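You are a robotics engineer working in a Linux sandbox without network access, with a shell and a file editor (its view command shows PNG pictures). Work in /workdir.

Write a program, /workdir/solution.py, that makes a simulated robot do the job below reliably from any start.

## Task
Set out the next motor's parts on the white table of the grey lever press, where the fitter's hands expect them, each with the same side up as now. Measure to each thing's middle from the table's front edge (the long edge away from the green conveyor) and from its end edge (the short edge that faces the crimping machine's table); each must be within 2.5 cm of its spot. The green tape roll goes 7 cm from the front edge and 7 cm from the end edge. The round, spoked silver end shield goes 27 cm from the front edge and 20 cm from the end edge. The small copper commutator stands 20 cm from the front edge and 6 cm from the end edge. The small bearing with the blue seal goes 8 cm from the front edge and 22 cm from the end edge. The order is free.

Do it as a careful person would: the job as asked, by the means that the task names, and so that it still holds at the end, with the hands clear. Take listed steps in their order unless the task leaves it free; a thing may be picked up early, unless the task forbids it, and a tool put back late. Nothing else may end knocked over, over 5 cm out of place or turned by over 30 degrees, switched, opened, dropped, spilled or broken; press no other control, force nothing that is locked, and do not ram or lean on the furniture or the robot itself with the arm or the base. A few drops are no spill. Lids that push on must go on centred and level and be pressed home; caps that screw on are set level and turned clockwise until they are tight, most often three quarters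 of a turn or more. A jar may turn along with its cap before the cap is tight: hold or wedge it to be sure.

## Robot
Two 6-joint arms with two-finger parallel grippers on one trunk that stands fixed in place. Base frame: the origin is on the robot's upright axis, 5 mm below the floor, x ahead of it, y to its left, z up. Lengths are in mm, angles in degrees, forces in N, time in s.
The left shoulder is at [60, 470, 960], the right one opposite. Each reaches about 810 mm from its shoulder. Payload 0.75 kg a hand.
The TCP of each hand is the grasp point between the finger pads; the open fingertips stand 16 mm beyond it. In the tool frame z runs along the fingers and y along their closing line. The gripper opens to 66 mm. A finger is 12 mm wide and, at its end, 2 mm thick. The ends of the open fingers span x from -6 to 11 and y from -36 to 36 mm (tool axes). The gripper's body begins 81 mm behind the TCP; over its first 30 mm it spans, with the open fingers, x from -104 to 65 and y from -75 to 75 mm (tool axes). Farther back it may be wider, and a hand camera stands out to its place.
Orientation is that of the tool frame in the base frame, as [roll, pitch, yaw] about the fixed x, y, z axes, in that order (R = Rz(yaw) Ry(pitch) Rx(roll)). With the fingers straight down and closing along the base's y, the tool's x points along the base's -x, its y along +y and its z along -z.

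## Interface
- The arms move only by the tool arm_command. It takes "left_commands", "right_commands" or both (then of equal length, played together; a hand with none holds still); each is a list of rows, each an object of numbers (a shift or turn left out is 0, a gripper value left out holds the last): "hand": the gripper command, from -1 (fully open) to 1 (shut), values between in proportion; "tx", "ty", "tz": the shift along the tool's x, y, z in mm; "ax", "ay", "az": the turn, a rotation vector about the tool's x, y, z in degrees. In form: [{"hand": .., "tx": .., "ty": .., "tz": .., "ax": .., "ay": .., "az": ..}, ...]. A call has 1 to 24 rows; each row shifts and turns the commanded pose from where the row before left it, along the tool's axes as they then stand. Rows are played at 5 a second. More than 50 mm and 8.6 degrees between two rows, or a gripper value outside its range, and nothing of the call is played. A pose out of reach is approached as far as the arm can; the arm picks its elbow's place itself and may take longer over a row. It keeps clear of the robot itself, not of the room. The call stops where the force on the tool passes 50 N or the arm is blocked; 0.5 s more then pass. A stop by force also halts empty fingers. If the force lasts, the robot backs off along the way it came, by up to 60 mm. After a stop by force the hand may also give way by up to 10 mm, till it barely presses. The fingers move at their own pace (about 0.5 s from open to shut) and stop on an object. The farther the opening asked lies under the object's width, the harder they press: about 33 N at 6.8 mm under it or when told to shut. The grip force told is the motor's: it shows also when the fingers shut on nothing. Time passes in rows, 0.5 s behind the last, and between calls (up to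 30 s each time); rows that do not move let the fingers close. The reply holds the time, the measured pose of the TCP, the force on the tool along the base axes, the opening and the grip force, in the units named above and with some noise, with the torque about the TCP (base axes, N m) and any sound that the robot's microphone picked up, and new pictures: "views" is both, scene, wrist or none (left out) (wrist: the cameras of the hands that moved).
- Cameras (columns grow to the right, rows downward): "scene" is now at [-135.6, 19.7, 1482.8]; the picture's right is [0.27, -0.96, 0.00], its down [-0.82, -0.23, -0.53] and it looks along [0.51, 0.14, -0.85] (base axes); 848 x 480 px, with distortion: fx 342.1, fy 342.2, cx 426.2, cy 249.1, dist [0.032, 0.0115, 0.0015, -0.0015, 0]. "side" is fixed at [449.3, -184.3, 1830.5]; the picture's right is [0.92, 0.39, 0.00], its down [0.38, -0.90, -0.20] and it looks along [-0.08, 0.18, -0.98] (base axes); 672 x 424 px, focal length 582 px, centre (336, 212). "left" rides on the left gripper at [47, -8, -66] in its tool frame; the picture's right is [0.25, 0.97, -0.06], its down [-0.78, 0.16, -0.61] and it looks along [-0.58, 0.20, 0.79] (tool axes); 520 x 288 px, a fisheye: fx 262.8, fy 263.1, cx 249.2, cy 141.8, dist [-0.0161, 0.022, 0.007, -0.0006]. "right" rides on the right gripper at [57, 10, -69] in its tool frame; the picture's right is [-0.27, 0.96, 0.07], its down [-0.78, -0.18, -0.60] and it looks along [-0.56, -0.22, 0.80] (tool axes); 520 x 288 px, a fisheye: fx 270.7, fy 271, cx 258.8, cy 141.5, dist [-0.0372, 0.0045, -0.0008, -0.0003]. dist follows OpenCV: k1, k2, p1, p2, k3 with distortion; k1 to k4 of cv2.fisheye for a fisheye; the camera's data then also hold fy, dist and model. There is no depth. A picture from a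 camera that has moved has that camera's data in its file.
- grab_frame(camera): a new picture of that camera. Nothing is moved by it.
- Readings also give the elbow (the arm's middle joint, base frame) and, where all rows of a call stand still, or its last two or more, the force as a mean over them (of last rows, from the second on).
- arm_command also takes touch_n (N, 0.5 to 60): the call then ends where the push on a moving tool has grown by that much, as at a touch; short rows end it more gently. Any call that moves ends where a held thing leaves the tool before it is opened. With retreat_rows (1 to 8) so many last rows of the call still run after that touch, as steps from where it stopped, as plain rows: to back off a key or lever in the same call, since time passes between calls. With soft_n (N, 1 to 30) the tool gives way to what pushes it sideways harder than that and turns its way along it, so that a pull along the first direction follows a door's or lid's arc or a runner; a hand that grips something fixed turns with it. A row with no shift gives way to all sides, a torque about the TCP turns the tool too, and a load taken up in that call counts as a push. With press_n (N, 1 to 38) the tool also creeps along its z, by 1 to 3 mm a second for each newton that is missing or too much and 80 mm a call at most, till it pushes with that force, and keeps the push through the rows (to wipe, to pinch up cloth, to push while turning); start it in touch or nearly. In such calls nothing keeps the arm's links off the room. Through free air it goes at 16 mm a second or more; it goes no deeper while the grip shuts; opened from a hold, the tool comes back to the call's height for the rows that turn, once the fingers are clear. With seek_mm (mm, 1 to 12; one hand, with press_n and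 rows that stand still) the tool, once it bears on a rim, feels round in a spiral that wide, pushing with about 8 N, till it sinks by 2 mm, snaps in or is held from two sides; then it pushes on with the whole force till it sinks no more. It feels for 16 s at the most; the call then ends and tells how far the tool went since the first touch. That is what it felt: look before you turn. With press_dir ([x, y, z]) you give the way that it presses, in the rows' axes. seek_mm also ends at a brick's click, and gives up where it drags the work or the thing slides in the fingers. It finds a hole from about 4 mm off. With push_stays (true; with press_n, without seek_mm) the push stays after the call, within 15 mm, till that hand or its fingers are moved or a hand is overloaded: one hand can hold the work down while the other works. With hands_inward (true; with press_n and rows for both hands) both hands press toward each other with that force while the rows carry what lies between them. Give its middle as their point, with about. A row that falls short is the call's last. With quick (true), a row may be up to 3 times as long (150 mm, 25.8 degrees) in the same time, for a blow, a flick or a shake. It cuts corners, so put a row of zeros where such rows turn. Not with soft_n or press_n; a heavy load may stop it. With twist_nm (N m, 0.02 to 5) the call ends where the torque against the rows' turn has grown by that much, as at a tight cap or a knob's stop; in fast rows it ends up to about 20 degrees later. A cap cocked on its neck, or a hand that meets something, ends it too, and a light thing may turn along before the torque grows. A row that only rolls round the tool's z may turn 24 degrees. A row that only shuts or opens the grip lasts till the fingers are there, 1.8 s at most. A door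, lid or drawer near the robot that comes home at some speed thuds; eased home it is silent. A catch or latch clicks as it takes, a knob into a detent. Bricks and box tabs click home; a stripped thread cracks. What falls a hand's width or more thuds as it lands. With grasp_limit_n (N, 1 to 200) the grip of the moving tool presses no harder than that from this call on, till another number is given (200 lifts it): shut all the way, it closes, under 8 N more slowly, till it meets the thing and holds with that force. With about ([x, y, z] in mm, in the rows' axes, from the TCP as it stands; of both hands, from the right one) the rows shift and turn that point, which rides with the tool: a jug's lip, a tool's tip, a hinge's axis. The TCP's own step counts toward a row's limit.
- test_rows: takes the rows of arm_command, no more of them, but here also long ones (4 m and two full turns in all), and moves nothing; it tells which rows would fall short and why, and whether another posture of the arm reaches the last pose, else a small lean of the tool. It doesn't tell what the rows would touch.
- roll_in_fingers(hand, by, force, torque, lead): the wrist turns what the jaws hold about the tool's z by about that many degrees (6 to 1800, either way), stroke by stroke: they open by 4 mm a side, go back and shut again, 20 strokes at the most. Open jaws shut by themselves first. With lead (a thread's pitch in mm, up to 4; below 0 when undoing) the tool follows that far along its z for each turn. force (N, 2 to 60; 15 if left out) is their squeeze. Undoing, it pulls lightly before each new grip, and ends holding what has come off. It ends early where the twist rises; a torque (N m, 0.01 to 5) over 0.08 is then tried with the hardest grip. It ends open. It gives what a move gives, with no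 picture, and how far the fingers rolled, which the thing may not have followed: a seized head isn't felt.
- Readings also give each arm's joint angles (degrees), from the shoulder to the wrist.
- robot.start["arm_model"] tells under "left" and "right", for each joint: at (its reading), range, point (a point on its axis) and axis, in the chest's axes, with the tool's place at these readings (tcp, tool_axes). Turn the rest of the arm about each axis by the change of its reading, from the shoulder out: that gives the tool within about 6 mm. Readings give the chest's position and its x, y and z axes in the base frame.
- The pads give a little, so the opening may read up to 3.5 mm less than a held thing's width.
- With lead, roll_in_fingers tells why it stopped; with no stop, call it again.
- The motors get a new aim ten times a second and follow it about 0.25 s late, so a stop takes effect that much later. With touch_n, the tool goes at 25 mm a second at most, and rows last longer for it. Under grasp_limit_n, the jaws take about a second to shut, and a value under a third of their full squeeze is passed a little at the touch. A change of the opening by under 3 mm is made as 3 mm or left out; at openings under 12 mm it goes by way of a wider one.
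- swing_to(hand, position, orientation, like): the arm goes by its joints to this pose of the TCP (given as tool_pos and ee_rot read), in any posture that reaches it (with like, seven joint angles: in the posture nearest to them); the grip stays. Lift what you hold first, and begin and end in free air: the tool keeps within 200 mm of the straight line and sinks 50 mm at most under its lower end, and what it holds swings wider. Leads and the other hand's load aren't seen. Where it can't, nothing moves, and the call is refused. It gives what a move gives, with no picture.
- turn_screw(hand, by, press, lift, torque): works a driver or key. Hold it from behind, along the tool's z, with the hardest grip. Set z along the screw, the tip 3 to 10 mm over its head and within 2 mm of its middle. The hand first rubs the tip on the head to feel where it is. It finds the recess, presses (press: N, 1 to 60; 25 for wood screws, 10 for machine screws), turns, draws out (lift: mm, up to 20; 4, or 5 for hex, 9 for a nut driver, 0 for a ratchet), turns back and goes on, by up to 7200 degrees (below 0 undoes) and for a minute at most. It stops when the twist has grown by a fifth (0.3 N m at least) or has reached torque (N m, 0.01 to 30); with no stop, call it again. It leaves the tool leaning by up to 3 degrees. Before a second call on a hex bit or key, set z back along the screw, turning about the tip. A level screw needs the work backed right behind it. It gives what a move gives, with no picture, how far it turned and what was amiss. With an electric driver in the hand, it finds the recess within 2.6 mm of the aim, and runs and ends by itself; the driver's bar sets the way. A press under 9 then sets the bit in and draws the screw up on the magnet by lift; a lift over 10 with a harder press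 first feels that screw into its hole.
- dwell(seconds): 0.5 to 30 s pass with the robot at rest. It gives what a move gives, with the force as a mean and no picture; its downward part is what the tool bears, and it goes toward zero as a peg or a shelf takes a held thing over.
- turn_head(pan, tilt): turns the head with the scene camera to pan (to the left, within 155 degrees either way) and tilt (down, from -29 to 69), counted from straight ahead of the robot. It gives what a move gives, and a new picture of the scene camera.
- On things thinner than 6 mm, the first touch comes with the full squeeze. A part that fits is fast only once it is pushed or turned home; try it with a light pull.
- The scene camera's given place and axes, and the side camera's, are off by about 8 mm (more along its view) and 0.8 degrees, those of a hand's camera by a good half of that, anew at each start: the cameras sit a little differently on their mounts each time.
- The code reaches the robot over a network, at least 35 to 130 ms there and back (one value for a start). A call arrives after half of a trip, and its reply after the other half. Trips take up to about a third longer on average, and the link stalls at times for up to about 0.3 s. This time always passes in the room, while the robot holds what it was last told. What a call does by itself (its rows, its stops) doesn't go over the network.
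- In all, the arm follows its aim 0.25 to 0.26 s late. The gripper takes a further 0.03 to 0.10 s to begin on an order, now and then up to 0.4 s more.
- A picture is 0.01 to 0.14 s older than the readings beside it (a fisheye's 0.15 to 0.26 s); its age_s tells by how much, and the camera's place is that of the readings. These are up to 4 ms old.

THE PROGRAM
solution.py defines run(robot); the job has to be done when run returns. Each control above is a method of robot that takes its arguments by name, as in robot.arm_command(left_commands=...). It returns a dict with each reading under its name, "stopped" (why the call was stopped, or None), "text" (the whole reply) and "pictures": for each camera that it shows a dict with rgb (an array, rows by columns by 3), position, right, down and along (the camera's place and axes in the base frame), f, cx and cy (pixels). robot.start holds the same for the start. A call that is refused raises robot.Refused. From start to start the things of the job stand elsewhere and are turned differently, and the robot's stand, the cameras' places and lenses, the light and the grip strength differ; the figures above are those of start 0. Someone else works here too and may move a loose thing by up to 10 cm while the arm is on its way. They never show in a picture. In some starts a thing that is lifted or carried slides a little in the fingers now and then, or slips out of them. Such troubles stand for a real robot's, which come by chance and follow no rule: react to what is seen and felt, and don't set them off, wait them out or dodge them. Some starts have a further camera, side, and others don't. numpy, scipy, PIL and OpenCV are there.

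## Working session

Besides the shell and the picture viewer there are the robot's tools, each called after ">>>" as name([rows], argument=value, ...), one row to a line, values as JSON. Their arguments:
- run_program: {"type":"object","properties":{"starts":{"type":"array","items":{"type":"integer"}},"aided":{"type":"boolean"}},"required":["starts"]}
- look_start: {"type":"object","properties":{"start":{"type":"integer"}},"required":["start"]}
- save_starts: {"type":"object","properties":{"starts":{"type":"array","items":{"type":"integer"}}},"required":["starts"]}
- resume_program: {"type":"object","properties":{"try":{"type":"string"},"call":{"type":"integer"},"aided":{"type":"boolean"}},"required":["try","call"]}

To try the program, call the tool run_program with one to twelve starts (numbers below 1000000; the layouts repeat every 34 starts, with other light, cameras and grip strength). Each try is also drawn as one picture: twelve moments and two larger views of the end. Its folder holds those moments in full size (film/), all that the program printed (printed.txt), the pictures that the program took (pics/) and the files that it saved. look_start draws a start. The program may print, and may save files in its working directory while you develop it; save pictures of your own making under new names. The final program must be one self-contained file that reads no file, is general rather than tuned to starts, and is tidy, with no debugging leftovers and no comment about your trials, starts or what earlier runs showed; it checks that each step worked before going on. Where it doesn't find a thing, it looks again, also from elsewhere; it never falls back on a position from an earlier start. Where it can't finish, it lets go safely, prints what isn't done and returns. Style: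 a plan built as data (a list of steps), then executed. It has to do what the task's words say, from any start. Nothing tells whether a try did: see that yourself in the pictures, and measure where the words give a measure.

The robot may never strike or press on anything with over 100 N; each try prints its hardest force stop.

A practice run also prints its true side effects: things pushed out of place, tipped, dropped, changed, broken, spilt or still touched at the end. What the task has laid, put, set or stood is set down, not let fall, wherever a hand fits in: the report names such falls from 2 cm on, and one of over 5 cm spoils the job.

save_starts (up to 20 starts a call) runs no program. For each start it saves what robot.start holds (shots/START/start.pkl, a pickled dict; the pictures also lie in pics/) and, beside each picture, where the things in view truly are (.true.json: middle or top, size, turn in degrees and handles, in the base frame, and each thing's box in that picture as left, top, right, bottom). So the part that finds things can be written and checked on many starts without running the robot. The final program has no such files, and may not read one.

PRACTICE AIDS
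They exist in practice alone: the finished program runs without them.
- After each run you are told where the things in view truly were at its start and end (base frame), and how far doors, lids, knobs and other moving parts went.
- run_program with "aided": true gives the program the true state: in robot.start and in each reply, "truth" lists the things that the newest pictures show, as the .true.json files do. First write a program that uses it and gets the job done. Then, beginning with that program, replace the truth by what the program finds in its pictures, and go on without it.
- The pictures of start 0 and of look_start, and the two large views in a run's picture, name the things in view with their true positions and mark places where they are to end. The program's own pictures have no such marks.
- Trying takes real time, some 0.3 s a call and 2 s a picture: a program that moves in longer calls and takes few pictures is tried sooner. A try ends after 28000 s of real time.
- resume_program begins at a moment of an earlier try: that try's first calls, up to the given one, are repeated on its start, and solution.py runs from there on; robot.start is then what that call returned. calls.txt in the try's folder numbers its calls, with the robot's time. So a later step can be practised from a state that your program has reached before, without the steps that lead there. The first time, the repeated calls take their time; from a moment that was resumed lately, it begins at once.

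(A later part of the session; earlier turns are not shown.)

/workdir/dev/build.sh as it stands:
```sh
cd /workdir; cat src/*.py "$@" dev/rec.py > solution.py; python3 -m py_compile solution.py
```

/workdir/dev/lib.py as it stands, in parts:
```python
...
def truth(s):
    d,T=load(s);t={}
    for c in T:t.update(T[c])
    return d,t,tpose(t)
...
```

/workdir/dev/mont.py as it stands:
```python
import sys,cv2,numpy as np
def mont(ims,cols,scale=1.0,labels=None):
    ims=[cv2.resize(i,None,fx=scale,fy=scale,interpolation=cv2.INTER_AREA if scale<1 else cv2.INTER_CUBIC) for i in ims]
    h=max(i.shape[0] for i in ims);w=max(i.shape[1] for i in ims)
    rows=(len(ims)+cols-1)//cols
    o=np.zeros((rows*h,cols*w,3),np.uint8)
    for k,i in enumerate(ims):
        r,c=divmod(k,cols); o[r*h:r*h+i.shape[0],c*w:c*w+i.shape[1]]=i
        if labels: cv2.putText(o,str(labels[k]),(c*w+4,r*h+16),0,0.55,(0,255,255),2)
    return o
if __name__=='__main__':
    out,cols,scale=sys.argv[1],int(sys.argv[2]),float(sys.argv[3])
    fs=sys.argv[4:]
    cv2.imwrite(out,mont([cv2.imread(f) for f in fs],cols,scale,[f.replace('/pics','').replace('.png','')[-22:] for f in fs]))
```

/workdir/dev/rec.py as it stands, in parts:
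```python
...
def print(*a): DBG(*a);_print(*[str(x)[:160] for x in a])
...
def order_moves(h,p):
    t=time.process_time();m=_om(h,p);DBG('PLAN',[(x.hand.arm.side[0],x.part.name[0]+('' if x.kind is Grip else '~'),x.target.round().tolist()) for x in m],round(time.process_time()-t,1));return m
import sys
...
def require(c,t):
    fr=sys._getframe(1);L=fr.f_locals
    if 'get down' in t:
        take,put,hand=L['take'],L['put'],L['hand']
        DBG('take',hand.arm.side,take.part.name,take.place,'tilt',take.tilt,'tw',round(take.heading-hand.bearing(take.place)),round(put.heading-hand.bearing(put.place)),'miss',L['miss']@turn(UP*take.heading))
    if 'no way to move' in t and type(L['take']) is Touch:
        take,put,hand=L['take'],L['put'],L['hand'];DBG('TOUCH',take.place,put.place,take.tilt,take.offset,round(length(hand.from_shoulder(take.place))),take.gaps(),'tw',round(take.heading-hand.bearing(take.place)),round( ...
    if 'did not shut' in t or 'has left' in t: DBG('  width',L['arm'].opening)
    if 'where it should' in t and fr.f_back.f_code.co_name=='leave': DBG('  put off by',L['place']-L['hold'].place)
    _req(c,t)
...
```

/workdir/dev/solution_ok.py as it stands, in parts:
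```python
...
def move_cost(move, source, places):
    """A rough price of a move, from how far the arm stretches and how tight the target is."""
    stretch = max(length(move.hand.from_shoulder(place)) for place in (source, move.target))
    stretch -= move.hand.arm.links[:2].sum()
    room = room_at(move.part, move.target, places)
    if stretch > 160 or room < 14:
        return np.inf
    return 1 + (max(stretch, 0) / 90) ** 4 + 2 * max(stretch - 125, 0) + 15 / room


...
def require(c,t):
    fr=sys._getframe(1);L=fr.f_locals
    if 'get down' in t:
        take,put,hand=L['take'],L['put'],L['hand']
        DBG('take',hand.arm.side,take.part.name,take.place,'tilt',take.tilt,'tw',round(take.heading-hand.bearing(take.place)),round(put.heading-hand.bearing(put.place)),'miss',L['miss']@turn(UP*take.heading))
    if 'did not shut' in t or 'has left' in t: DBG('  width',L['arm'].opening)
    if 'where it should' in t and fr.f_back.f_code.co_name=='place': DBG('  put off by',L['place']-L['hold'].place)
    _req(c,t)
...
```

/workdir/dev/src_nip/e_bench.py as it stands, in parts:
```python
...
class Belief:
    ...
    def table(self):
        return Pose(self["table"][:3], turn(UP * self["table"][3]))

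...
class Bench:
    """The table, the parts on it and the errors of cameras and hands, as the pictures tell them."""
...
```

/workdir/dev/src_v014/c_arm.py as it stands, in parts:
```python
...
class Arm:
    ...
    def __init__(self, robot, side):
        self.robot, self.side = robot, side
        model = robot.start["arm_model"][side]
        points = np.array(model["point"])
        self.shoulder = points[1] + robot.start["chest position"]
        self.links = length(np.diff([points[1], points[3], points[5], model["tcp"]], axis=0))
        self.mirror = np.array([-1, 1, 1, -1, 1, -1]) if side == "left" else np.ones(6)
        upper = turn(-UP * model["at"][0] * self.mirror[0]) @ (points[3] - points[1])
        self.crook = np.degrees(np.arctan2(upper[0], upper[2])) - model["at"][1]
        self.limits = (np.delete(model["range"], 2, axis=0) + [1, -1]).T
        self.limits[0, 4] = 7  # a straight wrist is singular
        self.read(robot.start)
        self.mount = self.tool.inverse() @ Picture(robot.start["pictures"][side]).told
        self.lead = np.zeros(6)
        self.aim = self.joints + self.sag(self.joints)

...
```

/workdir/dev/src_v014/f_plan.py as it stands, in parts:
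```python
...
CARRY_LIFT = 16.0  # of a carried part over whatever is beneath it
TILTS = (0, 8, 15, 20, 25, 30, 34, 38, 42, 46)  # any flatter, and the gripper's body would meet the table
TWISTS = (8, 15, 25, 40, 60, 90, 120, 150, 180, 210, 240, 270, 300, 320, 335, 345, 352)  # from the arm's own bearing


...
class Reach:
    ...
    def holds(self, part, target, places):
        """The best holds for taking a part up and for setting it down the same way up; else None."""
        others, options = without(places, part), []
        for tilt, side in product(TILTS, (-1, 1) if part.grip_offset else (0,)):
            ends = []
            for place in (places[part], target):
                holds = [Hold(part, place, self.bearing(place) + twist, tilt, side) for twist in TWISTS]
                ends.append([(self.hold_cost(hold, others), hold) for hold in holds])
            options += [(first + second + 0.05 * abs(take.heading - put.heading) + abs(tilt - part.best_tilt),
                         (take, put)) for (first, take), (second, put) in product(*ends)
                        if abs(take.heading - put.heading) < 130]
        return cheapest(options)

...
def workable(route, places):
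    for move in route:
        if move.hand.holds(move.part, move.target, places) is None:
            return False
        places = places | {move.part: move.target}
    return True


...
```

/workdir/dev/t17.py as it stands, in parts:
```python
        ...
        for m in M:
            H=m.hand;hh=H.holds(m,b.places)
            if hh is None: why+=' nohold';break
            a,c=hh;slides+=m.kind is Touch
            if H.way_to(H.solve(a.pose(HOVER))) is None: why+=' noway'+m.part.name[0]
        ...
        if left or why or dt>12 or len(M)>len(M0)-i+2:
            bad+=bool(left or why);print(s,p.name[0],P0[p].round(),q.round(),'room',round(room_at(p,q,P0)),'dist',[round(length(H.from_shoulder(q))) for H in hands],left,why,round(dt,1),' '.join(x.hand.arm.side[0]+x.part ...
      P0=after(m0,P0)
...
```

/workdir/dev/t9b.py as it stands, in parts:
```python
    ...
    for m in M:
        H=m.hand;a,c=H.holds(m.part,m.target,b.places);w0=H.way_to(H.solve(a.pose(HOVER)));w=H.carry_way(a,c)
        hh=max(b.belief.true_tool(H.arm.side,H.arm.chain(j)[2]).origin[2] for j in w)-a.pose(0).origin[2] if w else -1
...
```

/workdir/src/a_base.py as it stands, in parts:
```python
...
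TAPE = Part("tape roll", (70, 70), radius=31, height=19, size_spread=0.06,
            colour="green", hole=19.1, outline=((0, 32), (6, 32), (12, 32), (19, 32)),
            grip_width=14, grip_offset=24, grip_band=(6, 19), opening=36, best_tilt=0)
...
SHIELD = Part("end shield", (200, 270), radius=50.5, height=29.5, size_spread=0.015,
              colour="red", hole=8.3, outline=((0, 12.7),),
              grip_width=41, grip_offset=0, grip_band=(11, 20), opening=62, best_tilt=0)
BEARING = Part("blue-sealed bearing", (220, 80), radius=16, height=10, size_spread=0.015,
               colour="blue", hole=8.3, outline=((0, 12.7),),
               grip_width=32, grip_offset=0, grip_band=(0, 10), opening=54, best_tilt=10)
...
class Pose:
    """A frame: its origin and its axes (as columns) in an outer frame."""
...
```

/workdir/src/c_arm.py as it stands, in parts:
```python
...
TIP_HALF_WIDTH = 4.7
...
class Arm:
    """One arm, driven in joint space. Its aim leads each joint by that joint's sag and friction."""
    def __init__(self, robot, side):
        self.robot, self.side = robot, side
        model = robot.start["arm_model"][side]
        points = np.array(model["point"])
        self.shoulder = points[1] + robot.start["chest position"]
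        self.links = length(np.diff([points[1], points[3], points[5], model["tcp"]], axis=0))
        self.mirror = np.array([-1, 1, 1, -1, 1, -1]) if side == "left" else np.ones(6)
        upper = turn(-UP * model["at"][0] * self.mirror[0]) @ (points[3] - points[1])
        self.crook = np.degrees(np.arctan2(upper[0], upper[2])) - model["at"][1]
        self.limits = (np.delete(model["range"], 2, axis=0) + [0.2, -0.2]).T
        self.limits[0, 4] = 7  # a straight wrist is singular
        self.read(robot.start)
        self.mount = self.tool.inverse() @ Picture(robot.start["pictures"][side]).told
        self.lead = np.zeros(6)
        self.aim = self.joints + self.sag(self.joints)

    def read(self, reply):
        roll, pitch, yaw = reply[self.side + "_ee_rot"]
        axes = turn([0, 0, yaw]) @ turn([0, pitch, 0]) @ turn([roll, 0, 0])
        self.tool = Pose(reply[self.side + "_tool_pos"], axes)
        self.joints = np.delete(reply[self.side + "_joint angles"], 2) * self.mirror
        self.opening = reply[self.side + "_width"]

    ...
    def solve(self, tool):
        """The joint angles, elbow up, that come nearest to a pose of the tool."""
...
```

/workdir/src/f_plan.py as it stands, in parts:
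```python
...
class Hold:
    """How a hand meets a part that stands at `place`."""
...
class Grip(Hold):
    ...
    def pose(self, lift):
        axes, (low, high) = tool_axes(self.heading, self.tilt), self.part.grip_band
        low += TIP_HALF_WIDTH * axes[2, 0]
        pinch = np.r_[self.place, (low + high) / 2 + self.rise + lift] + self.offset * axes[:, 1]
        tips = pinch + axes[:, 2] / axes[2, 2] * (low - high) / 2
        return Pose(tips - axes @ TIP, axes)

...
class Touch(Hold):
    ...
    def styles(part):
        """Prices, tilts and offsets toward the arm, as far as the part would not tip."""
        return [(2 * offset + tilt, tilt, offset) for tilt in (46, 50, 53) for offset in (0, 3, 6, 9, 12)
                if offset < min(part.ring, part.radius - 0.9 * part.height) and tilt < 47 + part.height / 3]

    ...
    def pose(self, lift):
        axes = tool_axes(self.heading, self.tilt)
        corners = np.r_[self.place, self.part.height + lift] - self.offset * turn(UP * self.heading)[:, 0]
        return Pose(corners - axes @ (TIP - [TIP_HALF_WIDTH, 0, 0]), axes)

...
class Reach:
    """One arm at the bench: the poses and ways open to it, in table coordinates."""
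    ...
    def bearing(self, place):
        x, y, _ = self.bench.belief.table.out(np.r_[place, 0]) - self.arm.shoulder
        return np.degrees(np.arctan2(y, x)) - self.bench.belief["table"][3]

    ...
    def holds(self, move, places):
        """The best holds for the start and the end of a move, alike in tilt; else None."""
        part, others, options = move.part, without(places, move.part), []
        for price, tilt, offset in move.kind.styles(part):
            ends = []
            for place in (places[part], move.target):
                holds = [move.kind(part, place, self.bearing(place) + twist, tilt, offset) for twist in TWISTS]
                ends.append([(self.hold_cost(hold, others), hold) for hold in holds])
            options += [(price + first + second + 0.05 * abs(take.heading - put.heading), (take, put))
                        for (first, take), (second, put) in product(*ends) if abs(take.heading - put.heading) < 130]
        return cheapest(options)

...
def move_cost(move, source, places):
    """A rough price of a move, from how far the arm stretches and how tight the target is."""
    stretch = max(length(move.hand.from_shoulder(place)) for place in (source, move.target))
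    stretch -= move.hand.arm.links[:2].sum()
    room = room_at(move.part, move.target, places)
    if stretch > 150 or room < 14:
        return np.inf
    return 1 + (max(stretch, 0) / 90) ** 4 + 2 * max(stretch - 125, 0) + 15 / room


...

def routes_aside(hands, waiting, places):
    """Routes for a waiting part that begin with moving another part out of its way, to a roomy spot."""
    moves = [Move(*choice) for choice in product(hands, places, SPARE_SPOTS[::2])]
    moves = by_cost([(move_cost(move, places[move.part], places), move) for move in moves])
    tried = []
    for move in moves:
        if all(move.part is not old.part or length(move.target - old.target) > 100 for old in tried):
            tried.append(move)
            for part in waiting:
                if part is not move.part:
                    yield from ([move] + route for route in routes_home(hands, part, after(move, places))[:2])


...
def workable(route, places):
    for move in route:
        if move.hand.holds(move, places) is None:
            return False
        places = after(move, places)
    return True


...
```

```bash
cd /workdir && head -40 runs/019_start26/dbg.txt | cut -c1-220; cat dev/rd.py dev/pic.py
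```

```text
[7]    see scene t[248.  364.8]x0.985 c[151.2  96.2]x0.998 e[230.6 206.5]x1.000 b[118.9 236. ]x1.000 T [269.   14.5 783.  -47.2]
[7] PLAN [('l', 't~', [197.0, 350.0]), ('l', 't', [70.0, 70.0]), ('l', 'c', [60.0, 200.0]), ('l', 'e', [200.0, 270.0]), ('l', 'b', [220.0, 80.0])] 1.8
[9]    see left t[251.5 357.7]x0.953 e[233.5 197.4]x0.998 b[119.6 227.1]x1.004 T [282.2  30.  766.4 -47.3] err [ 0.3 -0.3  1.2 -0.5  2.4 -0.4] m [ 2.   0.6 -4.4]
[11]    see left c[150.6  86.3]x1.025 b[118.  226.8]x1.004 T [284.3  29.8 766.1 -47.5] err [-0.3 -1.5  1.2 -1.   3.  -0.6] m [ 2.1  0.7 -4.4]
[13]    see left t[249.7 360.3]x0.953 T [281.7  25.5 764.6 -48.1] err [ 0.1  1.2  2.1 -0.7  3.6 -0.4] m [ 2.1  0.6 -4.4]
[16]    see left t[249.3 360.6]x0.952 T [281.1  24.6 764.9 -48.2] err [ 0.3  1.6  1.6 -0.8  3.5 -0.4] m [ 2.1  0.7 -4.4]
[16] TOUCH [249.3 360.6] [197.  350.1] 53 12 764 (np.float64(43.1133018077817), np.float64(43.1133018077817)) tw 356 352
[25]    see left t[250.6 357.8]x0.954 T [281.   24.6 764.6 -48.2] err [ 0.5  0.8  1.6  0.7  3.8 -0. ] m [ 2.1  0.7 -4.4]
[25]   put off by [53.6  7.7]
[25] Planning anew: the tape roll is not where it should be
[27]    see scene t[248.4 359.5]x0.953 c[151.3  88.9]x1.032 e[231.7 201.1]x1.000 b[118.1 230.1]x1.003 T [280.7  23.2 764.7 -48.1]
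[27] PLAN [('l', 't~', [189.0, 341.0]), ('l', 't', [70.0, 70.0]), ('l', 'c', [60.0, 200.0]), ('l', 'e', [200.0, 270.0]), ('l', 'b', [170.0, 130.0]), ('r', 'b', [220.0, 80.0])] 2.1
[30]    see left t[248.2 360.5]x0.952 T [280.6  23.2 764.5 -48. ] err [-0.4 -0.6  1.8 -0.4  3.6 -0.6] m [ 2.1  0.7 -4.5]
[33]    see left t[248.3 360.7]x0.951 T [280.5  22.8 764.7 -48. ] err [-0.4  0.3  1.2 -0.4  3.5 -0.6] m [ 2.   0.7 -4.5]
[33] TOUCH [248.3 360.7] [189.4 341.3] 53 12 762 (np.float64(43.1133018077817), np.float64(43.1133018077817)) tw 356 345
[42]    see left t[247.4 359.8]x0.948 e[231.5 199.4]x1.002 T [280.7  22.3 765.4 -48. ] err [ 2.2  3.8  0.4  1.9  3.  -0.4] m [ 2.1  0.7 -4.5]
[42]   put off by [58.  18.6]
[42] Planning anew: the tape roll is not where it should be
[44]    see scene t[246.5 360.6]x0.948 c[151.   88.5]x1.028 e[231.5 199.7]x1.002 b[118.1 229.3]x1.003 T [280.4  21.7 765.4 -48. ]
[44] PLAN [('l', 't~', [189.0, 343.0]), ('l', 't', [70.0, 70.0]), ('l', 'c', [60.0, 200.0]), ('l', 'e', [200.0, 270.0]), ('l', 'b', [170.0, 130.0]), ('r', 'b', [220.0, 80.0])] 2.2
[47]    see left t[246.6 361.9]x0.948 T [280.8  21.6 765.1 -47.9] err [-2.2 -2.   1.3 -1.4  3.2 -1. ] m [ 2.1  0.7 -4.5]
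[50]    see left t[246.6 361.6]x0.950 T [281.5  22.1 765.1 -47.9] err [-3.3 -3.   0.9 -1.4  3.1 -0.8] m [ 2.   0.7 -4.5]
[50] TOUCH [246.6 361.6] [189.  342.9] 53 12 762 (np.float64(43.1133018077817), np.float64(43.1133018077817)) tw 4 8
[59]    see left t[243.9 363.6]x0.949 T [281.4  22.3 765.4 -47.9] err [-2.4 -2.3 -0.5 -2.4  2.1 -1.7] m [ 2.   0.7 -4.5]
[59]   put off by [54.9 20.7]
[59] Planning anew: the tape roll is not where it should be
[61]    see scene t[244.5 362.7]x0.949 c[151.1  88.2]x1.026 e[231.7 199.6]x1.001 b[118.3 229.3]x1.003 T [281.4  22.7 765.3 -47.9]
[61] PLAN [('l', 't~', [188.0, 345.0]), ('l', 't', [70.0, 70.0]), ('l', 'c', [60.0, 200.0]), ('l', 'e', [200.0, 270.0]), ('l', 'b', [170.0, 130.0]), ('r', 'b', [220.0, 80.0])] 2.0
[64]    see left t[244.5 362.4]x0.949 T [281.4  22.7 765.3 -47.9] err [-1.5 -1.4  0.1 -1.6  2.4 -1.2] m [ 2.   0.7 -4.5]
[67]    see left t[244.9 362.4]x0.949 T [281.7  22.8 765.4 -47.9] err [-2.2 -1.3  0.1 -1.5  2.6 -1. ] m [ 2.   0.7 -4.5]
[67] TOUCH [244.9 362.4] [188.3 345.1] 53 12 760 (np.float64(43.1133018077817), np.float64(43.1133018077817)) tw 4 8
[76]    see left t[243.5 364.1]x0.948 T [281.6  22.8 765.5 -47.9] err [-1.9 -1.5 -0.6 -2.5  2.  -1.7] m [ 2.   0.7 -4.5]
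[76]   put off by [55.3 18.9]
[76] Planning anew: the tape roll is not where it should be
[78]    see scene t[244.3 363. ]x0.949 c[151.2  88.1]x1.024 e[231.8 199.5]x1.001 b[118.4 229.2]x1.003 T [281.7  23.2 765.4 -48. ]
[78] PLAN [('l', 't~', [188.0, 345.0]), ('l', 't', [70.0, 70.0]), ('l', 'c', [60.0, 200.0]), ('l', 'e', [200.0, 270.0]), ('l', 'b', [170.0, 130.0]), ('r', 'b', [220.0, 80.0])] 2.1
[81]    see left t[244.2 362.5]x0.948 T [281.6  23.2 765.5 -48. ] err [-1.1 -1.1  0.1 -1.7  2.4 -1.2] m [ 2.   0.7 -4.5]
[84]    see left t[244.6 362.5]x0.948 T [281.7  23.2 765.4 -48. ] err [-1.5 -0.8  0.3 -1.7  2.5 -1.1] m [ 2.   0.7 -4.5]
[84] TOUCH [244.6 362.5] [188.1 345.3] 53 12 760 (np.float64(43.1133018077817), np.float64(43.1133018077817)) tw 4 8
[93]    see left t[243.6 364.6]x0.948 T [281.7  23.3 765.6 -48. ] err [-1.6 -1.3 -0.8 -2.7  1.8 -1.6] m [ 2.   0.7 -4.5]
import sys,pickle
for a in sys.argv[1:]:
    r,i0,i1=a.split(':');L=pickle.load(open(f'/workdir/runs/{r}/log.pkl','rb'));print(r)
    for i in range(int(i0),int(i1)+1):
        n,k,o=L[i]
        for h in('left','right'):
            if h+'_commands' in k: print(i,h[0],len(k[h+'_commands']),o[h+'_joint angles'],o[h+'_tool_pos'],o[h+'_wrist_force'],o[h+'_width'],o['stopped'] or '')
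# usage: pic.py scale cols run:idx,idx ...
import sys,pickle,cv2,glob
sys.path.insert(0,'/workdir/dev')
from mont import mont
ims=[];lab=[]
for a in sys.argv[3:]:
    r,ix=a.split(':');L=pickle.load(open(glob.glob(f'/workdir/runs/{r}/log.pkl')[0],'rb'))
    for i in ix.split(','):
        for c,p in L[int(i)][2]['pictures'].items(): ims.append(p['rgb'][...,::-1].copy());lab.append(f'{r}:{i}{c[0]}')
cv2.imwrite('/workdir/dev/m1.png',mont(ims,int(sys.argv[2]),float(sys.argv[1]),lab))
```

```bash
cd /workdir && python3 dev/rd.py 019_start26:15:23 019_start26:49:57 019_start26:66:74; python3 dev/pic.py 1.2 2 019_start26:16,50; ls runs/019_start26/film
```

```text
019_start26
15 l 7 [29.9, 68.0, 0.0, 37.9, 6.8, 25.1, 170.5] [696.9, 92.6, 805.4] [-25.9, 14.2, 6.1] 66.0 
17 l 2 [29.9, 68.1, 0.0, 37.6, 7.1, 24.9, 169.9] [697.7, 91.7, 806.3] [-14.0, 8.0, 5.1] 42.8 
18 l 4 [30.1, 68.6, 0.0, 37.6, 6.4, 23.7, 170.4] [697.8, 90.0, 802.4] [3.4, -0.7, 3.9] 42.8 
19 l 4 [30.0, 69.4, 0.0, 37.4, 7.5, 23.9, 169.7] [696.4, 90.8, 794.3] [-30.4, 15.9, 6.6] 42.8 
20 l 5 [29.9, 69.7, 0.0, 37.0, 7.7, 23.6, 169.2] [697.7, 90.5, 794.3] [-17.0, 8.2, 6.4] 42.8 
21 l 13 [28.2, 55.8, 0.0, 66.3, 39.4, 10.9, 134.2] [653.2, 124.2, 790.5] [14.2, -3.8, -10.0] 42.8 
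22 l 9 [28.2, 52.3, 0.0, 67.1, 32.1, 13.8, 141.3] [650.5, 124.0, 818.0] [17.8, -8.4, -10.5] 42.8 
23 l 7 [28.2, 45.8, 0.0, 65.4, 20.3, 20.9, 154.1] [653.0, 124.3, 887.7] [1.4, 0.5, -7.9] 42.8 
019_start26
49 l 7 [32.1, 66.5, 0.0, 40.1, -13.3, 24.5, -165.7] [694.6, 94.1, 809.3] [-23.0, 14.8, 6.0] 66.0 
51 l 2 [32.1, 66.7, 0.0, 39.7, -13.8, 23.9, -164.8] [697.0, 93.0, 812.0] [5.4, -5.6, 3.4] 42.8 
52 l 5 [31.9, 68.3, 0.0, 38.6, -13.8, 23.8, -164.3] [697.8, 95.1, 799.8] [-23.0, 15.9, 6.9] 42.8 
53 l 4 [31.9, 68.7, 0.0, 38.6, -13.1, 23.4, -165.4] [697.1, 94.2, 795.7] [-18.4, 12.8, 6.8] 42.8 
54 l 5 [31.9, 69.0, 0.0, 38.3, -13.6, 23.0, -165.2] [698.3, 93.7, 795.4] [-14.1, 11.2, 8.8] 42.8 
55 l 15 [33.5, 54.6, 0.0, 68.8, -53.9, 11.5, -120.8] [644.6, 121.9, 792.3] [13.0, -9.1, -11.2] 42.8 
56 l 9 [33.6, 51.1, 0.0, 69.3, -43.4, 13.9, -131.4] [644.1, 122.0, 821.6] [13.4, -10.9, -11.4] 42.8 
57 l 7 [33.3, 44.3, 0.0, 68.3, -28.0, 20.3, -147.5] [644.9, 124.2, 890.0] [3.5, -3.6, -8.1] 42.8 
019_start26
66 l 7 [32.1, 65.7, 0.0, 42.2, -15.8, 22.8, -162.8] [694.2, 96.4, 810.3] [-21.1, 16.6, 7.0] 66.0 
68 l 2 [32.1, 65.7, 0.0, 42.1, -15.1, 22.6, -163.4] [694.1, 95.3, 809.6] [-22.4, 15.6, 6.8] 42.8 
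69 l 4 [32.0, 67.3, 0.0, 40.6, -14.9, 22.4, -163.7] [696.4, 95.0, 801.6] [-23.4, 14.5, 7.2] 42.8 
70 l 4 [32.2, 68.0, 0.0, 40.4, -16.4, 22.1, -162.3] [696.2, 95.1, 796.0] [-21.7, 17.0, 7.3] 42.8 
71 l 5 [32.0, 68.1, 0.0, 40.5, -15.7, 21.3, -163.0] [696.8, 94.9, 795.5] [-19.6, 12.4, 7.4] 42.8 
72 l 13 [33.5, 54.3, 0.0, 69.6, -60.5, 11.6, -114.1] [645.0, 124.4, 793.7] [11.8, -10.0, -10.4] 42.8 
73 l 9 [33.6, 50.6, 0.0, 70.8, -51.4, 13.0, -123.2] [643.3, 124.4, 823.3] [12.7, -10.1, -11.6] 42.8 
74 l 7 [33.4, 44.3, 0.0, 68.5, -29.7, 20.0, -146.0] [645.4, 125.1, 889.3] [-1.5, 0.5, -7.7] 42.8 
00_40s.png
01_54s.png
02_87s.png
03_112s.png
04_137s.png
05_168s.png
06_216s.png
07_271s.png
08_305s.png
09_358s.png
10_446s.png
11_505s.png
```

View /workdir/dev/m1.png

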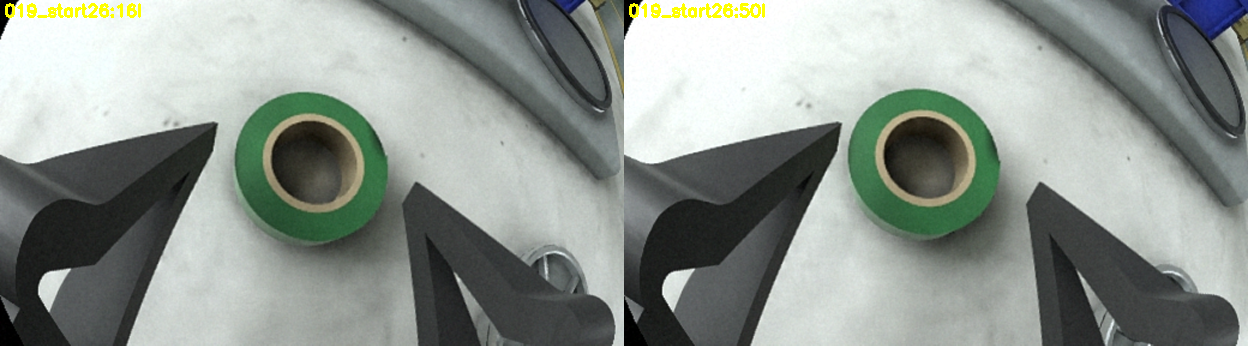

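```bash
cd /workdir && grep -E -A1 "take .* tilt (38|42|46|5.)" runs/*/dbg.txt | grep -v '^--' | cut -c6-170 | paste - - | sed 's/runs[^ ]*//' | tail -30
```

```text
010_start43/dbg.txt:[18] take left tape roll [ 79.7 245.9] tilt 54 tw 300 320 miss [1.4 3.5 7.7]	010_start43/dbg.txt-[19]   width 15.8
010_start43/dbg.txt:[39] take left commutator [236.4  74.5] tilt 54 tw 40 25 miss [ 2.1 -3.9 15.8]	010_start43/dbg.txt-[39] Planning anew: the fingers did not get down round the commutator
010_start43/dbg.txt:[53] take left commutator [236.6  74.5] tilt 54 tw 40 25 miss [ 2.2 -4.7 15.7]	010_start43/dbg.txt-[53] Planning anew: the fingers did not get down round the commutator
010_start43/dbg.txt:[67] take left commutator [236.8  74.6] tilt 54 tw 40 25 miss [ 1.9 -2.  15.3]	010_start43/dbg.txt-[67] Planning anew: the fingers did not get down round the commutator
010_start43/dbg.txt:[80] take left commutator [236.9  74.6] tilt 42 tw 40 40 miss [-1.2 -0.1 -2.6]	010_start43/dbg.txt-[81]   width 27.9
010_start43/dbg.txt:[100] take left end shield [288.2 154.9] tilt 54 tw 335 320 miss [ 0.7  0.9 11.1]	010_start43/dbg.txt-[100] Planning anew: the fingers did not get down round the end shield
010_start43/dbg.txt:[112] take left end shield [288.2 154.9] tilt 54 tw 320 320 miss [ 1.1  2.9 12.3]	010_start43/dbg.txt-[112] Planning anew: the fingers did not get down round the end shield
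010_start43/dbg.txt:[124] take left end shield [288.2 155. ] tilt 54 tw 335 320 miss [ 3.1  1.6 11.7]	010_start43/dbg.txt-[124] Planning anew: the fingers did not get down round the end shield
010_start43/dbg.txt:[136] take left end shield [288.2 155. ] tilt 54 tw 320 320 miss [ 1.1  3.  12.3]	010_start43/dbg.txt-[136] Planning anew: the fingers did not get down round the end shield
011_start137/dbg.txt:[65] take left end shield [230.2 178. ] tilt 38 tw 8 8 miss [0.1 0.4 3.8]	011_start137/dbg.txt-[66]   width 41.3
011_start140/dbg.txt:[58] take right end shield [308.4 138.3] tilt 38 tw 8 8 miss [0.4 0.6 1.4]	011_start140/dbg.txt-[59]   width 42.4
011_start146/dbg.txt:[107] take left end shield [210.7 247.8] tilt 38 tw 352 352 miss [-0.2 -0.2 -0.8]	011_start146/dbg.txt-[108]   width 41.2
012_start3401/dbg.txt:[64] take left end shield [228.9 176.5] tilt 38 tw 352 345 miss [ 0.1 -0.2  4.9]	012_start3401/dbg.txt-[65]   width 42.3
012_start3410/dbg.txt:[118] take left end shield [211.2 245.5] tilt 38 tw 352 352 miss [ 0.  -1.5 -1.2]	012_start3410/dbg.txt-[119]   width 41.4
012_start3411/dbg.txt:[111] take left blue-sealed bearing [145.8 150.1] tilt 38 tw 345 345 miss [ 1.2 -0.5  1.5]	012_start3411/dbg.txt-[112]   width 30.5
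013_start38/dbg.txt:[43] take left tape roll [152.3 228.9] tilt 42 tw 8 15 miss [1.5 0.5 5.9]	013_start38/dbg.txt-[44]   width 18.9
013_start38/dbg.txt:[65] take right commutator [251.9  45.7] tilt 46 tw 40 25 miss [ 0.4 -0.5  0.9]	013_start38/dbg.txt-[66]   width 24.4
013_start38/dbg.txt:[87] take right end shield [309.3 137.6] tilt 46 tw 15 25 miss [-0.6  0.9  0. ]	013_start38/dbg.txt-[88]   width 41.8
013_start38/dbg.txt:[108] take right blue-sealed bearing [207.  160.4] tilt 46 tw 40 40 miss [0.3 0.2 2.8]	013_start38/dbg.txt-[109]   width 30.0
013_start43/dbg.txt:[25] take left tape roll [ 79.2 244.1] tilt 46 tw 240 300 miss [-1.8  1.7  5.7]	013_start43/dbg.txt-[26]   width 15.2
013_start43/dbg.txt:[47] take left commutator [235.7  74.3] tilt 42 tw 40 40 miss [ 0.8 -0.5  2. ]	013_start43/dbg.txt-[48]   width 27.9
013_start43/dbg.txt:[68] take left end shield [286.8 154.3] tilt 46 tw 335 320 miss [1.4 1.5 2.7]	013_start43/dbg.txt-[69]   width 42.5
013_start50/dbg.txt:[26] take left tape roll [ 81.8 305.2] tilt 46 tw 15 15 miss [ 0.2 -0.3  3. ]	013_start50/dbg.txt-[27]   width 16.2
013_start50/dbg.txt:[52] take right commutator [148.5 116.4] tilt 46 tw 25 40 miss [ 1.8 -1.6  2.5]	013_start50/dbg.txt-[53]   width 26.4
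013_start50/dbg.txt:[72] take right end shield [283.8 141.4] tilt 46 tw 25 25 miss [-0.4 -0.2 -0.2]	013_start50/dbg.txt-[73]   width 41.2
013_start50/dbg.txt:[92] take right blue-sealed bearing [119.9 173.6] tilt 46 tw 40 60 miss [ 0.7 -1.6  2. ]	013_start50/dbg.txt-[93]   width 29.9
015_start26/dbg.txt:[61] take left end shield [228.6 196.8] tilt 38 tw 352 345 miss [-0.   0.   2.6]	015_start26/dbg.txt-[62]   width 42.5
016_start26/dbg.txt:[83] take left end shield [229.9 197.8] tilt 38 tw 8 8 miss [-0.3  0.4  0.1]	016_start26/dbg.txt-[84]   width 41.1
017_start26/dbg.txt:[57] take left end shield [230.2 198.7] tilt 38 tw 352 345 miss [-0.8 -0.1  2.9]	017_start26/dbg.txt-[58]   width 42.5
018_start26/dbg.txt:[55] take left end shield [230.1 198.1] tilt 38 tw 352 345 miss [-0.8 -0.3  1.6]	018_start26/dbg.txt-[56]   width 42.5
```

```bash
cd /workdir && python3 - <<'E'
def sub(f,a,b):
    s=open(f).read();assert s.count(a)==1,(f,a,s.count(a));open(f,'w').write(s.replace(a,b))
sub('src/f_plan.py','for tilt in (46, 50, 53) for offset in (0, 3, 6, 9, 12)','for tilt in (46, 51) for offset in (0, 5, 10, 14, 17)')
sub('src/f_plan.py','0.9 * part.height','0.7 * part.height')
E
printf '\nROUNDS=6\n' > dev/few.py; sh dev/build.sh dev/shim.py dev/few.py
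```

```text
(no output)
```

>>> resume_program(try="runs/014_start26", call=19)

```text
start 26: the program ran to its end; ended at 159 s after 61 calls; force stops 0; side effects: none; picture: runs/020_start26/film.png
truly, at the start (base frame, mm): insulating tape middle [619.0, 115.0, 783.0], turned -17.0 degrees; lever press table top [550.0, 24.0, 774.0], turned -48.0 degrees; shield with bearing middle [584.0, -13.0, 784.0], turned -138.0 degrees; copper commutator middle [448.0, -28.0, 785.0], turned -75.0 degrees; blue-sealed bearing middle [529.0, 91.0, 779.0], turned 20.0 degrees; press-fit bearing middle [584.0, -13.0, 798.0], slid to 0.0 (shut 0.0, open 9.0); lever press ram middle [747.0, -162.0, 1039.0], slid to -0.0 (shut 0.0, open 60.0)
truly, at the end (base frame, mm): insulating tape middle [713.0, 82.0, 783.0], turned -11.0 degrees; lever press table top [550.0, 24.0, 774.0], turned -48.0 degrees; shield with bearing middle [584.0, -13.0, 784.0], turned -138.0 degrees; copper commutator middle [448.0, -28.0, 785.0], turned -75.0 degrees; blue-sealed bearing middle [529.0, 91.0, 779.0], turned 20.0 degrees
truly, parts that move: press-fit bearing slides from 0 (shut) to 9 (open) mm: 0 at the start, 0 to 0 on the way, 0 at the end; lever press ram slides from 0 (shut) to 60 (open) mm: -0 at the start, -0 to -0 on the way, -0 at the end; lever press lever turns from 0 (shut) to 100 (open) degrees: -0 at the start, -0 to -0 on the way, -0 at the end
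Planning anew: the tape roll is not where it should be
Planning anew: the tape roll is not where it should be
Planning anew: the tape roll is not where it should be
Not done: the tape roll is 341 mm from its spot.
Not done: the commutator is 144 mm from its spot.
Not done: the end shield is 76 mm from its spot.
Not done: the blue-sealed bearing is 181 mm from its spot.
```

```bash
cd /workdir && grep -E "TOUCH|put off" runs/020_start26/dbg.txt | cut -c1-150;  python3 dev/rd.py 020_start26:17:22 020_start26:35:39 020_start26:52:56
```

```text
[16] TOUCH [249.5 360.6] [196.7 349.9] 51 17 763 (np.float64(36.14721483935623), np.float64(36.14721483935623)) tw 356 356
[25]   put off by [54.5  9.7]
[33] TOUCH [250.  360.7] [190.  341.7] 51 17 764 (np.float64(36.14721483935623), np.float64(36.14721483935623)) tw 356 352
[42]   put off by [62.7 15.8]
[50] TOUCH [250.7 360.1] [190.2 340.4] 51 17 764 (np.float64(36.14721483935623), np.float64(36.14721483935623)) tw 4 4
[59]   put off by [59.4 20.2]
020_start26
17 l 2 [29.9, 67.3, 0.0, 38.1, 6.8, 27.5, 170.2] [692.0, 94.2, 806.1] [-25.7, 13.1, 5.4] 36.0 
18 l 4 [30.0, 68.3, 0.0, 37.5, 5.3, 26.9, 171.5] [693.6, 94.2, 799.3] [-27.7, 17.0, 5.5] 36.0 
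19 l 4 [29.9, 68.4, 0.0, 38.2, 6.4, 26.2, 170.7] [692.5, 94.6, 794.9] [-28.8, 14.9, 5.2] 36.0 
20 l 5 [30.0, 68.9, 0.0, 37.4, 5.9, 25.9, 171.1] [694.3, 93.9, 794.7] [-24.9, 13.8, 8.5] 36.0 
21 l 13 [29.5, 55.0, 0.0, 67.5, 16.2, 10.5, 160.3] [646.6, 126.2, 787.6] [21.0, -10.0, -9.3] 36.0 
22 l 9 [29.5, 51.3, 0.0, 68.8, 13.6, 12.7, 163.2] [645.7, 127.2, 816.7] [19.7, -7.9, -9.8] 36.0 
020_start26
35 l 5 [29.9, 68.0, 0.0, 38.1, 7.3, 26.5, 169.5] [692.4, 93.8, 799.1] [-21.9, 11.5, 5.9] 36.0 
36 l 3 [29.9, 68.4, 0.0, 38.0, 7.0, 26.2, 169.6] [692.3, 94.2, 795.9] [-18.2, 10.6, 6.7] 36.0 
37 l 5 [29.9, 68.7, 0.0, 37.7, 6.8, 25.6, 169.9] [693.5, 93.2, 794.7] [-22.7, 13.2, 8.5] 36.0 
38 l 15 [28.6, 53.9, 0.0, 69.7, 36.1, 11.7, 136.9] [638.7, 126.8, 787.2] [18.9, -7.3, -9.8] 36.0 
39 l 9 [28.7, 50.4, 0.0, 70.4, 29.9, 14.2, 143.3] [636.8, 126.2, 815.7] [11.9, -5.0, -9.0] 36.0 
020_start26
52 l 4 [32.2, 68.6, 0.0, 36.7, -12.3, 27.6, -166.1] [694.1, 94.1, 800.0] [-19.0, 12.5, 4.8] 36.0 
53 l 3 [32.2, 69.0, 0.0, 36.7, -12.6, 27.3, -166.0] [694.2, 94.4, 796.1] [-10.4, 7.2, 6.4] 36.0 
54 l 5 [32.2, 69.5, 0.0, 36.0, -12.7, 26.8, -165.9] [696.1, 93.2, 795.9] [-12.5, 9.3, 8.4] 36.0 
55 l 14 [32.6, 53.9, 0.0, 69.9, -33.9, 10.7, -143.5] [638.1, 124.9, 787.3] [14.5, -12.8, -11.2] 36.0 
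56 l 9 [32.7, 50.6, 0.0, 70.3, -26.6, 13.7, -150.7] [637.3, 125.3, 814.7] [11.6, -8.1, -10.0] 36.0 
```

```bash
cd /workdir && mkdir -p dev/src_touch && cp src/*.py dev/src_touch/ && cp dev/src_v014/*.py src/ && python3 - <<'E'
def sub(f,a,b):
    s=open(f).read();assert s.count(a)==1,(f,a,s.count(a));open(f,'w').write(s.replace(a,b))
sub('src/c_arm.py','+ [1, -1]).T','+ [0.2, -0.2]).T')
f='src/f_plan.py'
sub(f,'''TILTS = (0, 8, 15, 20, 25, 30, 34, 38, 42, 46)  # any flatter, and the gripper's body would meet the table
TWISTS = (8, 15, 25, 40, 60, 90, 120, 150, 180, 210, 240, 270, 300, 320, 335, 345, 352)  # from the arm's own bearing
''','''
# Tilts of the fingers, and how high their tips must then stay to keep the gripper's body off the table.
TILTS = {0: 0, 8: 0, 15: 0, 20: 0, 25: 0, 30: 0, 34: 0, 38: 0, 42: 0, 46: 0, 50: 12}

# Headings of the hand, from the arm's own bearing.
TWISTS = (6, 15, 25, 40, 60, 90, 120, 150, 180, 210, 240, 270, 300, 320, 335, 345, 354)
''')
sub(f,'low += TIP_HALF_WIDTH','low = max(low, TILTS[self.tilt]) + TIP_HALF_WIDTH')
sub(f,'''        for tilt, side in product(TILTS, (-1, 1)''','''        tilts = [tilt for tilt, lowest in TILTS.items() if lowest < part.grip_band[1]]
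        for tilt, side in product(tilts, (-1, 1)''')
s=open(f).read();t=open('dev/src_touch/f_plan.py').read()
s=s[:s.index('def routes_aside')]+t[t.index('def routes_aside'):].replace('holds(move, places)','holds(move.part, move.target, places)')
open(f,'w').write(s)
sub('dev/rec.py',"+('' if x.kind is Grip else '~')",'')
s=open('dev/rec.py').read();i=s.index("    if 'no way to move'");j=s.index("    if 'did not shut'");open('dev/rec.py','w').write((s[:i]+s[j:]).replace("=='leave'","=='place'"))
s=open('dev/t17.py').read().replace('H.holds(m,b.places)','H.holds(m.part,m.target,b.places)').replace('slides+=m.kind is Touch','slides+=a.tilt==50').replace("+'~'*(x.kind is Touch)",'');open('dev/t17.py','w').write(s)
E
cat dev/lib.py | head -30; cat > dev/t19.py <<'E'
exec(open('/workdir/dev/lib.py').read())
class R: pass
d,t,TP=truth(0);R.start=d;arms=[Arm(R,h) for h in('left','right')]
for z in (764,774,784,794):
  b=Bench(Pose([0,0,z],np.eye(3)),arms);H=Reach(arms[0],b);o=[]
  for p in (TAPE,SHIELD,BEARING):
    for tilt in (38,42,46,50):
        best=0
        for r in range(680,800):
            for tw in (6,354,15,345):
              for side in (-1,1):
                j=H.solve(Hold(p,np.array([60+r,470.]),tw,tilt,side).pose(0),0.5)
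                if j is not None: best=(r,round(j[1]),round(j[2]))
        o.append(f'{p.name[0]}{tilt}:{best}')
  print(z,*o)
E
python3 dev/t19.py; grep -h -o "T \[.*\] err" runs/01[124]*/dbg.txt | awk '{print int($(NF-2)/4)*4}' | sort | uniq -c | head -20
```

```text
import sys,glob,pickle,json
sys.path.insert(0,'/workdir/dev')
from mont import mont
from geo import load,frame
exec(''.join(open(f).read() for f in sorted(glob.glob('/workdir/src/*.py'))))
np.set_printoptions(suppress=True,linewidth=200,precision=2)
NAMES={TAPE:'insulating tape',SHIELD:'shield with bearing',COMMUTATOR:'copper commutator',BEARING:'blue-sealed bearing'}
STARTS=list(range(20))+list(range(34,54))+list(range(68,88))
def truth(s):
    d,T=load(s);t={}
    for c in T:t.update(T[c])
    return d,t,tpose(t)
def tpose(t):
    C,u,v=frame(t);return Pose(C,np.c_[u,v,UP])
764 t38:(727, 70, 33) t42:(735, 70, 35) t46:(743, 70, 37) t50:(754, 70, 38) e38:(727, 70, 32) e42:(736, 70, 34) e46:(743, 69, 37) e50:(751, 70, 38) b38:(724, 70, 35) b42:(732, 69, 37) b46:(740, 70, 38) b50:(756, 69, 39)
774 t38:(729, 70, 31) t42:(738, 70, 33) t46:(745, 70, 35) t50:(757, 70, 36) e38:(729, 70, 30) e42:(738, 70, 32) e46:(746, 70, 34) e50:(754, 70, 36) b38:(726, 69, 33) b42:(735, 70, 35) b46:(743, 70, 36) b50:(759, 69, 37)
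784 t38:(731, 70, 29) t42:(740, 70, 31) t46:(748, 70, 33) t50:(759, 69, 35) e38:(730, 69, 29) e42:(740, 70, 30) e46:(748, 69, 33) e50:(756, 70, 35) b38:(728, 69, 31) b42:(737, 69, 33) b46:(745, 69, 35) b50:(762, 70, 34)
794 t38:(732, 69, 28) t42:(742, 70, 29) t46:(750, 70, 31) t50:(762, 70, 32) e38:(732, 70, 26) e42:(742, 70, 28) e46:(750, 69, 31) e50:(758, 69, 33) b38:(730, 70, 29) b42:(739, 69, 31) b46:(748, 70, 32) b50:(764, 69, 33)
      7 -36
      2 -40
     14 -48
      2 -84
      1 -88
      1 0
     11 764
     35 768
     92 772
    122 776
     32 780
     71 784
     36 788
      2 792
```

```bash
cd /workdir && python3 - <<'E'
def sub(f,a,b):
    s=open(f).read();assert s.count(a)==1,(f,a,s.count(a));open(f,'w').write(s.replace(a,b))
f='src/f_plan.py'
sub(f,'''            ends = []
''','''            ends, price = [], abs(tilt - part.best_tilt) + 2 * TILTS[tilt]
''')
sub(f,'''            options += [(first + second + 0.05 * abs(take.heading - put.heading) + abs(tilt - part.best_tilt),
                         (take, put)) for (first, take), (second, put) in product(*ends)
                        if abs(take.heading - put.heading) < 130]
''','''            options += [(price + first + second + 0.05 * abs(take.heading - put.heading), (take, put))
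                        for (first, take), (second, put) in product(*ends) if abs(take.heading - put.heading) < 130]
''')
sub(f,'stretch > 150 or','stretch > 160 or')
E
cat > dev/force50.py <<'E'

_hc=Reach.hold_cost
Reach.hold_cost=lambda s,h,o:_hc(s,h,o)-60*(h.tilt==50)
E
sh dev/build.sh dev/force50.py
```

```text
(no output)
```

>>> run_program(starts=[38,50,137])

```text
start 38: the program ran to its end; ended at 240 s after 128 calls; force stops 0; side effects: none; picture: runs/021_start38/film.png
truly, at the start (base frame, mm): insulating tape middle [462.0, 0.0, 800.0], turned -122.0 degrees; lever press table top [515.0, -16.0, 790.0], turned -50.0 degrees; shield with bearing middle [554.0, -154.0, 799.0], turned -140.0 degrees; copper commutator middle [446.0, -169.0, 800.0], turned -102.0 degrees; blue-sealed bearing middle [505.0, -61.0, 794.0], turned -90.0 degrees; press-fit bearing middle [554.0, -154.0, 814.0], slid to 0.0 (shut 0.0, open 9.0); lever press ram middle [705.0, -209.0, 1055.0], slid to -0.0 (shut 0.0, open 60.0)
truly, at the end (base frame, mm): insulating tape middle [351.0, -13.0, 800.0], turned -127.0 degrees; lever press table top [515.0, -16.0, 790.0], turned -50.0 degrees; shield with bearing middle [584.0, 14.0, 799.0], turned -86.0 degrees; copper commutator middle [444.0, 79.0, 800.0], turned -100.0 degrees; blue-sealed bearing middle [453.0, -124.0, 794.0], turned -91.0 degrees
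truly, parts that move: press-fit bearing slides from 0 (shut) to 9 (open) mm: 0 at the start, 0 to 0 on the way, 0 at the end; lever press ram slides from 0 (shut) to 60 (open) mm: -0 at the start, -0 to -0 on the way, -0 at the end; lever press lever turns from 0 (shut) to 100 (open) degrees: -0 at the start, -0 to -0 on the way, -0 at the end

start 50: the program ran to its end; ended at 243 s after 137 calls; force stops 0; side effects: none; picture: runs/021_start50/film.png
truly, at the start (base frame, mm): insulating tape middle [538.0, 86.0, 799.0], turned 50.0 degrees; lever press table top [518.0, -59.0, 790.0], turned -49.0 degrees; shield with bearing middle [545.0, -174.0, 800.0], turned 130.0 degrees; copper commutator middle [438.0, -90.0, 801.0], turned 5.0 degrees; blue-sealed bearing middle [462.0, -30.0, 795.0], turned 102.0 degrees; press-fit bearing middle [545.0, -174.0, 814.0], slid to 0.0 (shut 0.0, open 9.0); lever press ram middle [711.0, -250.0, 1055.0], slid to -0.0 (shut 0.0, open 60.0)
truly, at the end (base frame, mm): insulating tape middle [355.0, -63.0, 799.0], turned 6.0 degrees; lever press table top [518.0, -59.0, 790.0], turned -49.0 degrees; shield with bearing middle [592.0, -27.0, 800.0], turned 140.0 degrees; copper commutator middle [449.0, 32.0, 801.0], turned 10.0 degrees; blue-sealed bearing middle [456.0, -166.0, 795.0], turned 91.0 degrees
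truly, parts that move: press-fit bearing slides from 0 (shut) to 9 (open) mm: 0 at the start, 0 to 0 on the way, 0 at the end; lever press ram slides from 0 (shut) to 60 (open) mm: -0 at the start, -0 to -0 on the way, -0 at the end
Planning anew: the left arm stopped: stopped in row 5 (left hand): the held thing left the tool; the commanded pose is now the measured one

start 137: the program ran to its end; ended at 170 s after 99 calls; force stops 0; side effects: none; picture: runs/021_start137/film.png
truly, at the start (base frame, mm): insulating tape middle [633.0, 119.0, 784.0], turned 68.0 degrees; lever press table top [554.0, 14.0, 775.0], turned -48.0 degrees; shield with bearing middle [570.0, -39.0, 785.0], turned -138.0 degrees; copper commutator middle [498.0, 7.0, 786.0], turned -55.0 degrees; blue-sealed bearing middle [536.0, 87.0, 780.0], turned 30.0 degrees; press-fit bearing middle [570.0, -39.0, 799.0], slid to 0.0 (shut 0.0, open 9.0); lever press ram middle [750.0, -173.0, 1040.0], slid to -0.0 (shut 0.0, open 60.0)
truly, at the end (base frame, mm): insulating tape middle [381.0, 7.0, 784.0], turned 112.0 degrees; lever press table top [554.0, 14.0, 775.0], turned -48.0 degrees; shield with bearing middle [624.0, 42.0, 785.0], turned -98.0 degrees; copper commutator middle [476.0, 100.0, 786.0], turned -38.0 degrees; blue-sealed bearing middle [492.0, -94.0, 780.0], turned -1.0 degrees
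truly, parts that move: press-fit bearing slides from 0 (shut) to 9 (open) mm: 0 at the start, 0 to 0 on the way, 0 at the end; lever press ram slides from 0 (shut) to 60 (open) mm: -0 at the start, -0 to -0 on the way, -0 at the end
```

```bash
cd /workdir && grep -h -E "take |width|put off|anew" runs/021*/dbg.txt | cut -c1-120 | tr '\n' ' ' | sed 's/\[[0-9]*\] take/\n/g; s/\[[0-9]*\]  //g'; echo; (timeout 550 python3 dev/t17.py 0 1 2 > /tmp/a0.txt & timeout 550 python3 dev/t17.py 1 1 2 > /tmp/a1.txt; wait); cat /tmp/a0.txt /tmp/a1.txt
```

```text
 left tape roll [154.3 333.5] tilt 50 tw 15 90 miss [ 1.5 -1.1  2.8]  width 13.3  width 13.3  put off by [ 0.4 -4.5] 
 left commutator [148.1 152.8] tilt 50 tw 15 25 miss [ 0.7 -1.5  0.5]  width 24.6  width 24.6  put off by [ 3.  -0.8] 
 left end shield [231.3 175.9] tilt 50 tw 6 40 miss [ 1.6 -0.2  2.4]  width 41.7  width 41.7  put off by [ 4.1 -0.4] 
 left blue-sealed bearing [113.2 234.4] tilt 34 tw 25 6 miss [0.4 0.1 2.4]  width 30.0  width 30.0  put off by [1.9 0.8] 
 left tape roll [131.9 167.8] tilt 50 tw 300 300 miss [0.6 2.5 2.6]  width 14.8  width 14.8  put off by [2.  4.2] 
 right commutator [249.8  44.7] tilt 50 tw 40 25 miss [-0.4 -0.5  0.5]  width 24.4  width 24.4  put off by [0.1 0.3] 
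 right end shield [307.2 136.6] tilt 50 tw 15 40 miss [ 0.6 -0.2  0.6]  width 41.8  width 41.8  put off by [-0.3  3.4] 
 left end shield [190.3  73.4] tilt 50 tw 40 40 miss [ 2.2 -0.7  4.8]  width 42.2  width 42.2  put off by [-1.1 -2.5] 
 right blue-sealed bearing [205.8 159.1] tilt 8 tw 15 15 miss [-0.  -0.8  3.2]  width 30.7  width 30.7  put off by [ 0.7 -1. ] 
 left tape roll [ 81.3 302.2] tilt 50 tw 25 15 miss [-0.   0.2 -0.6]  width 13.9 [21] Planning anew: the left arm stopped: stopped in row 5 (left hand): the held thing left the tool; the commanded pose 
 left tape roll [ 77.6 305.8] tilt 50 tw 40 15 miss [ 1.  -0.3  1.4]  width 13.6  width 13.3  put off by [ 7.7 11.3] 
 right commutator [147.9 114.4] tilt 50 tw 25 25 miss [ 0.9 -0.5  0.7]  width 26.4  width 26.1  put off by [4.1 2.1] 
 right end shield [283.2 140. ] tilt 50 tw 25 25 miss [-0.1 -0.  -0.5]  width 41.2  width 41.2  put off by [1.2 3.5] 
 right blue-sealed bearing [119.7 171.8] tilt 8 tw 60 60 miss [ 1.2 -0.9  1.4]  width 30.4  width 30.4  put off by [-0.3  0. ] 
 right tape roll [77.9 83.8] tilt 50 tw 40 40 miss [-1.6 -0.1  0.6]  width 13.9  width 13.9  put off by [3.7 1.4] 
6 e [298. 141.] [307. 224.] room 12 dist [762, 755] ['e']  21.4 lb
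bad 1 of 88 slides 0
bad 0 of 88 slides 1
```

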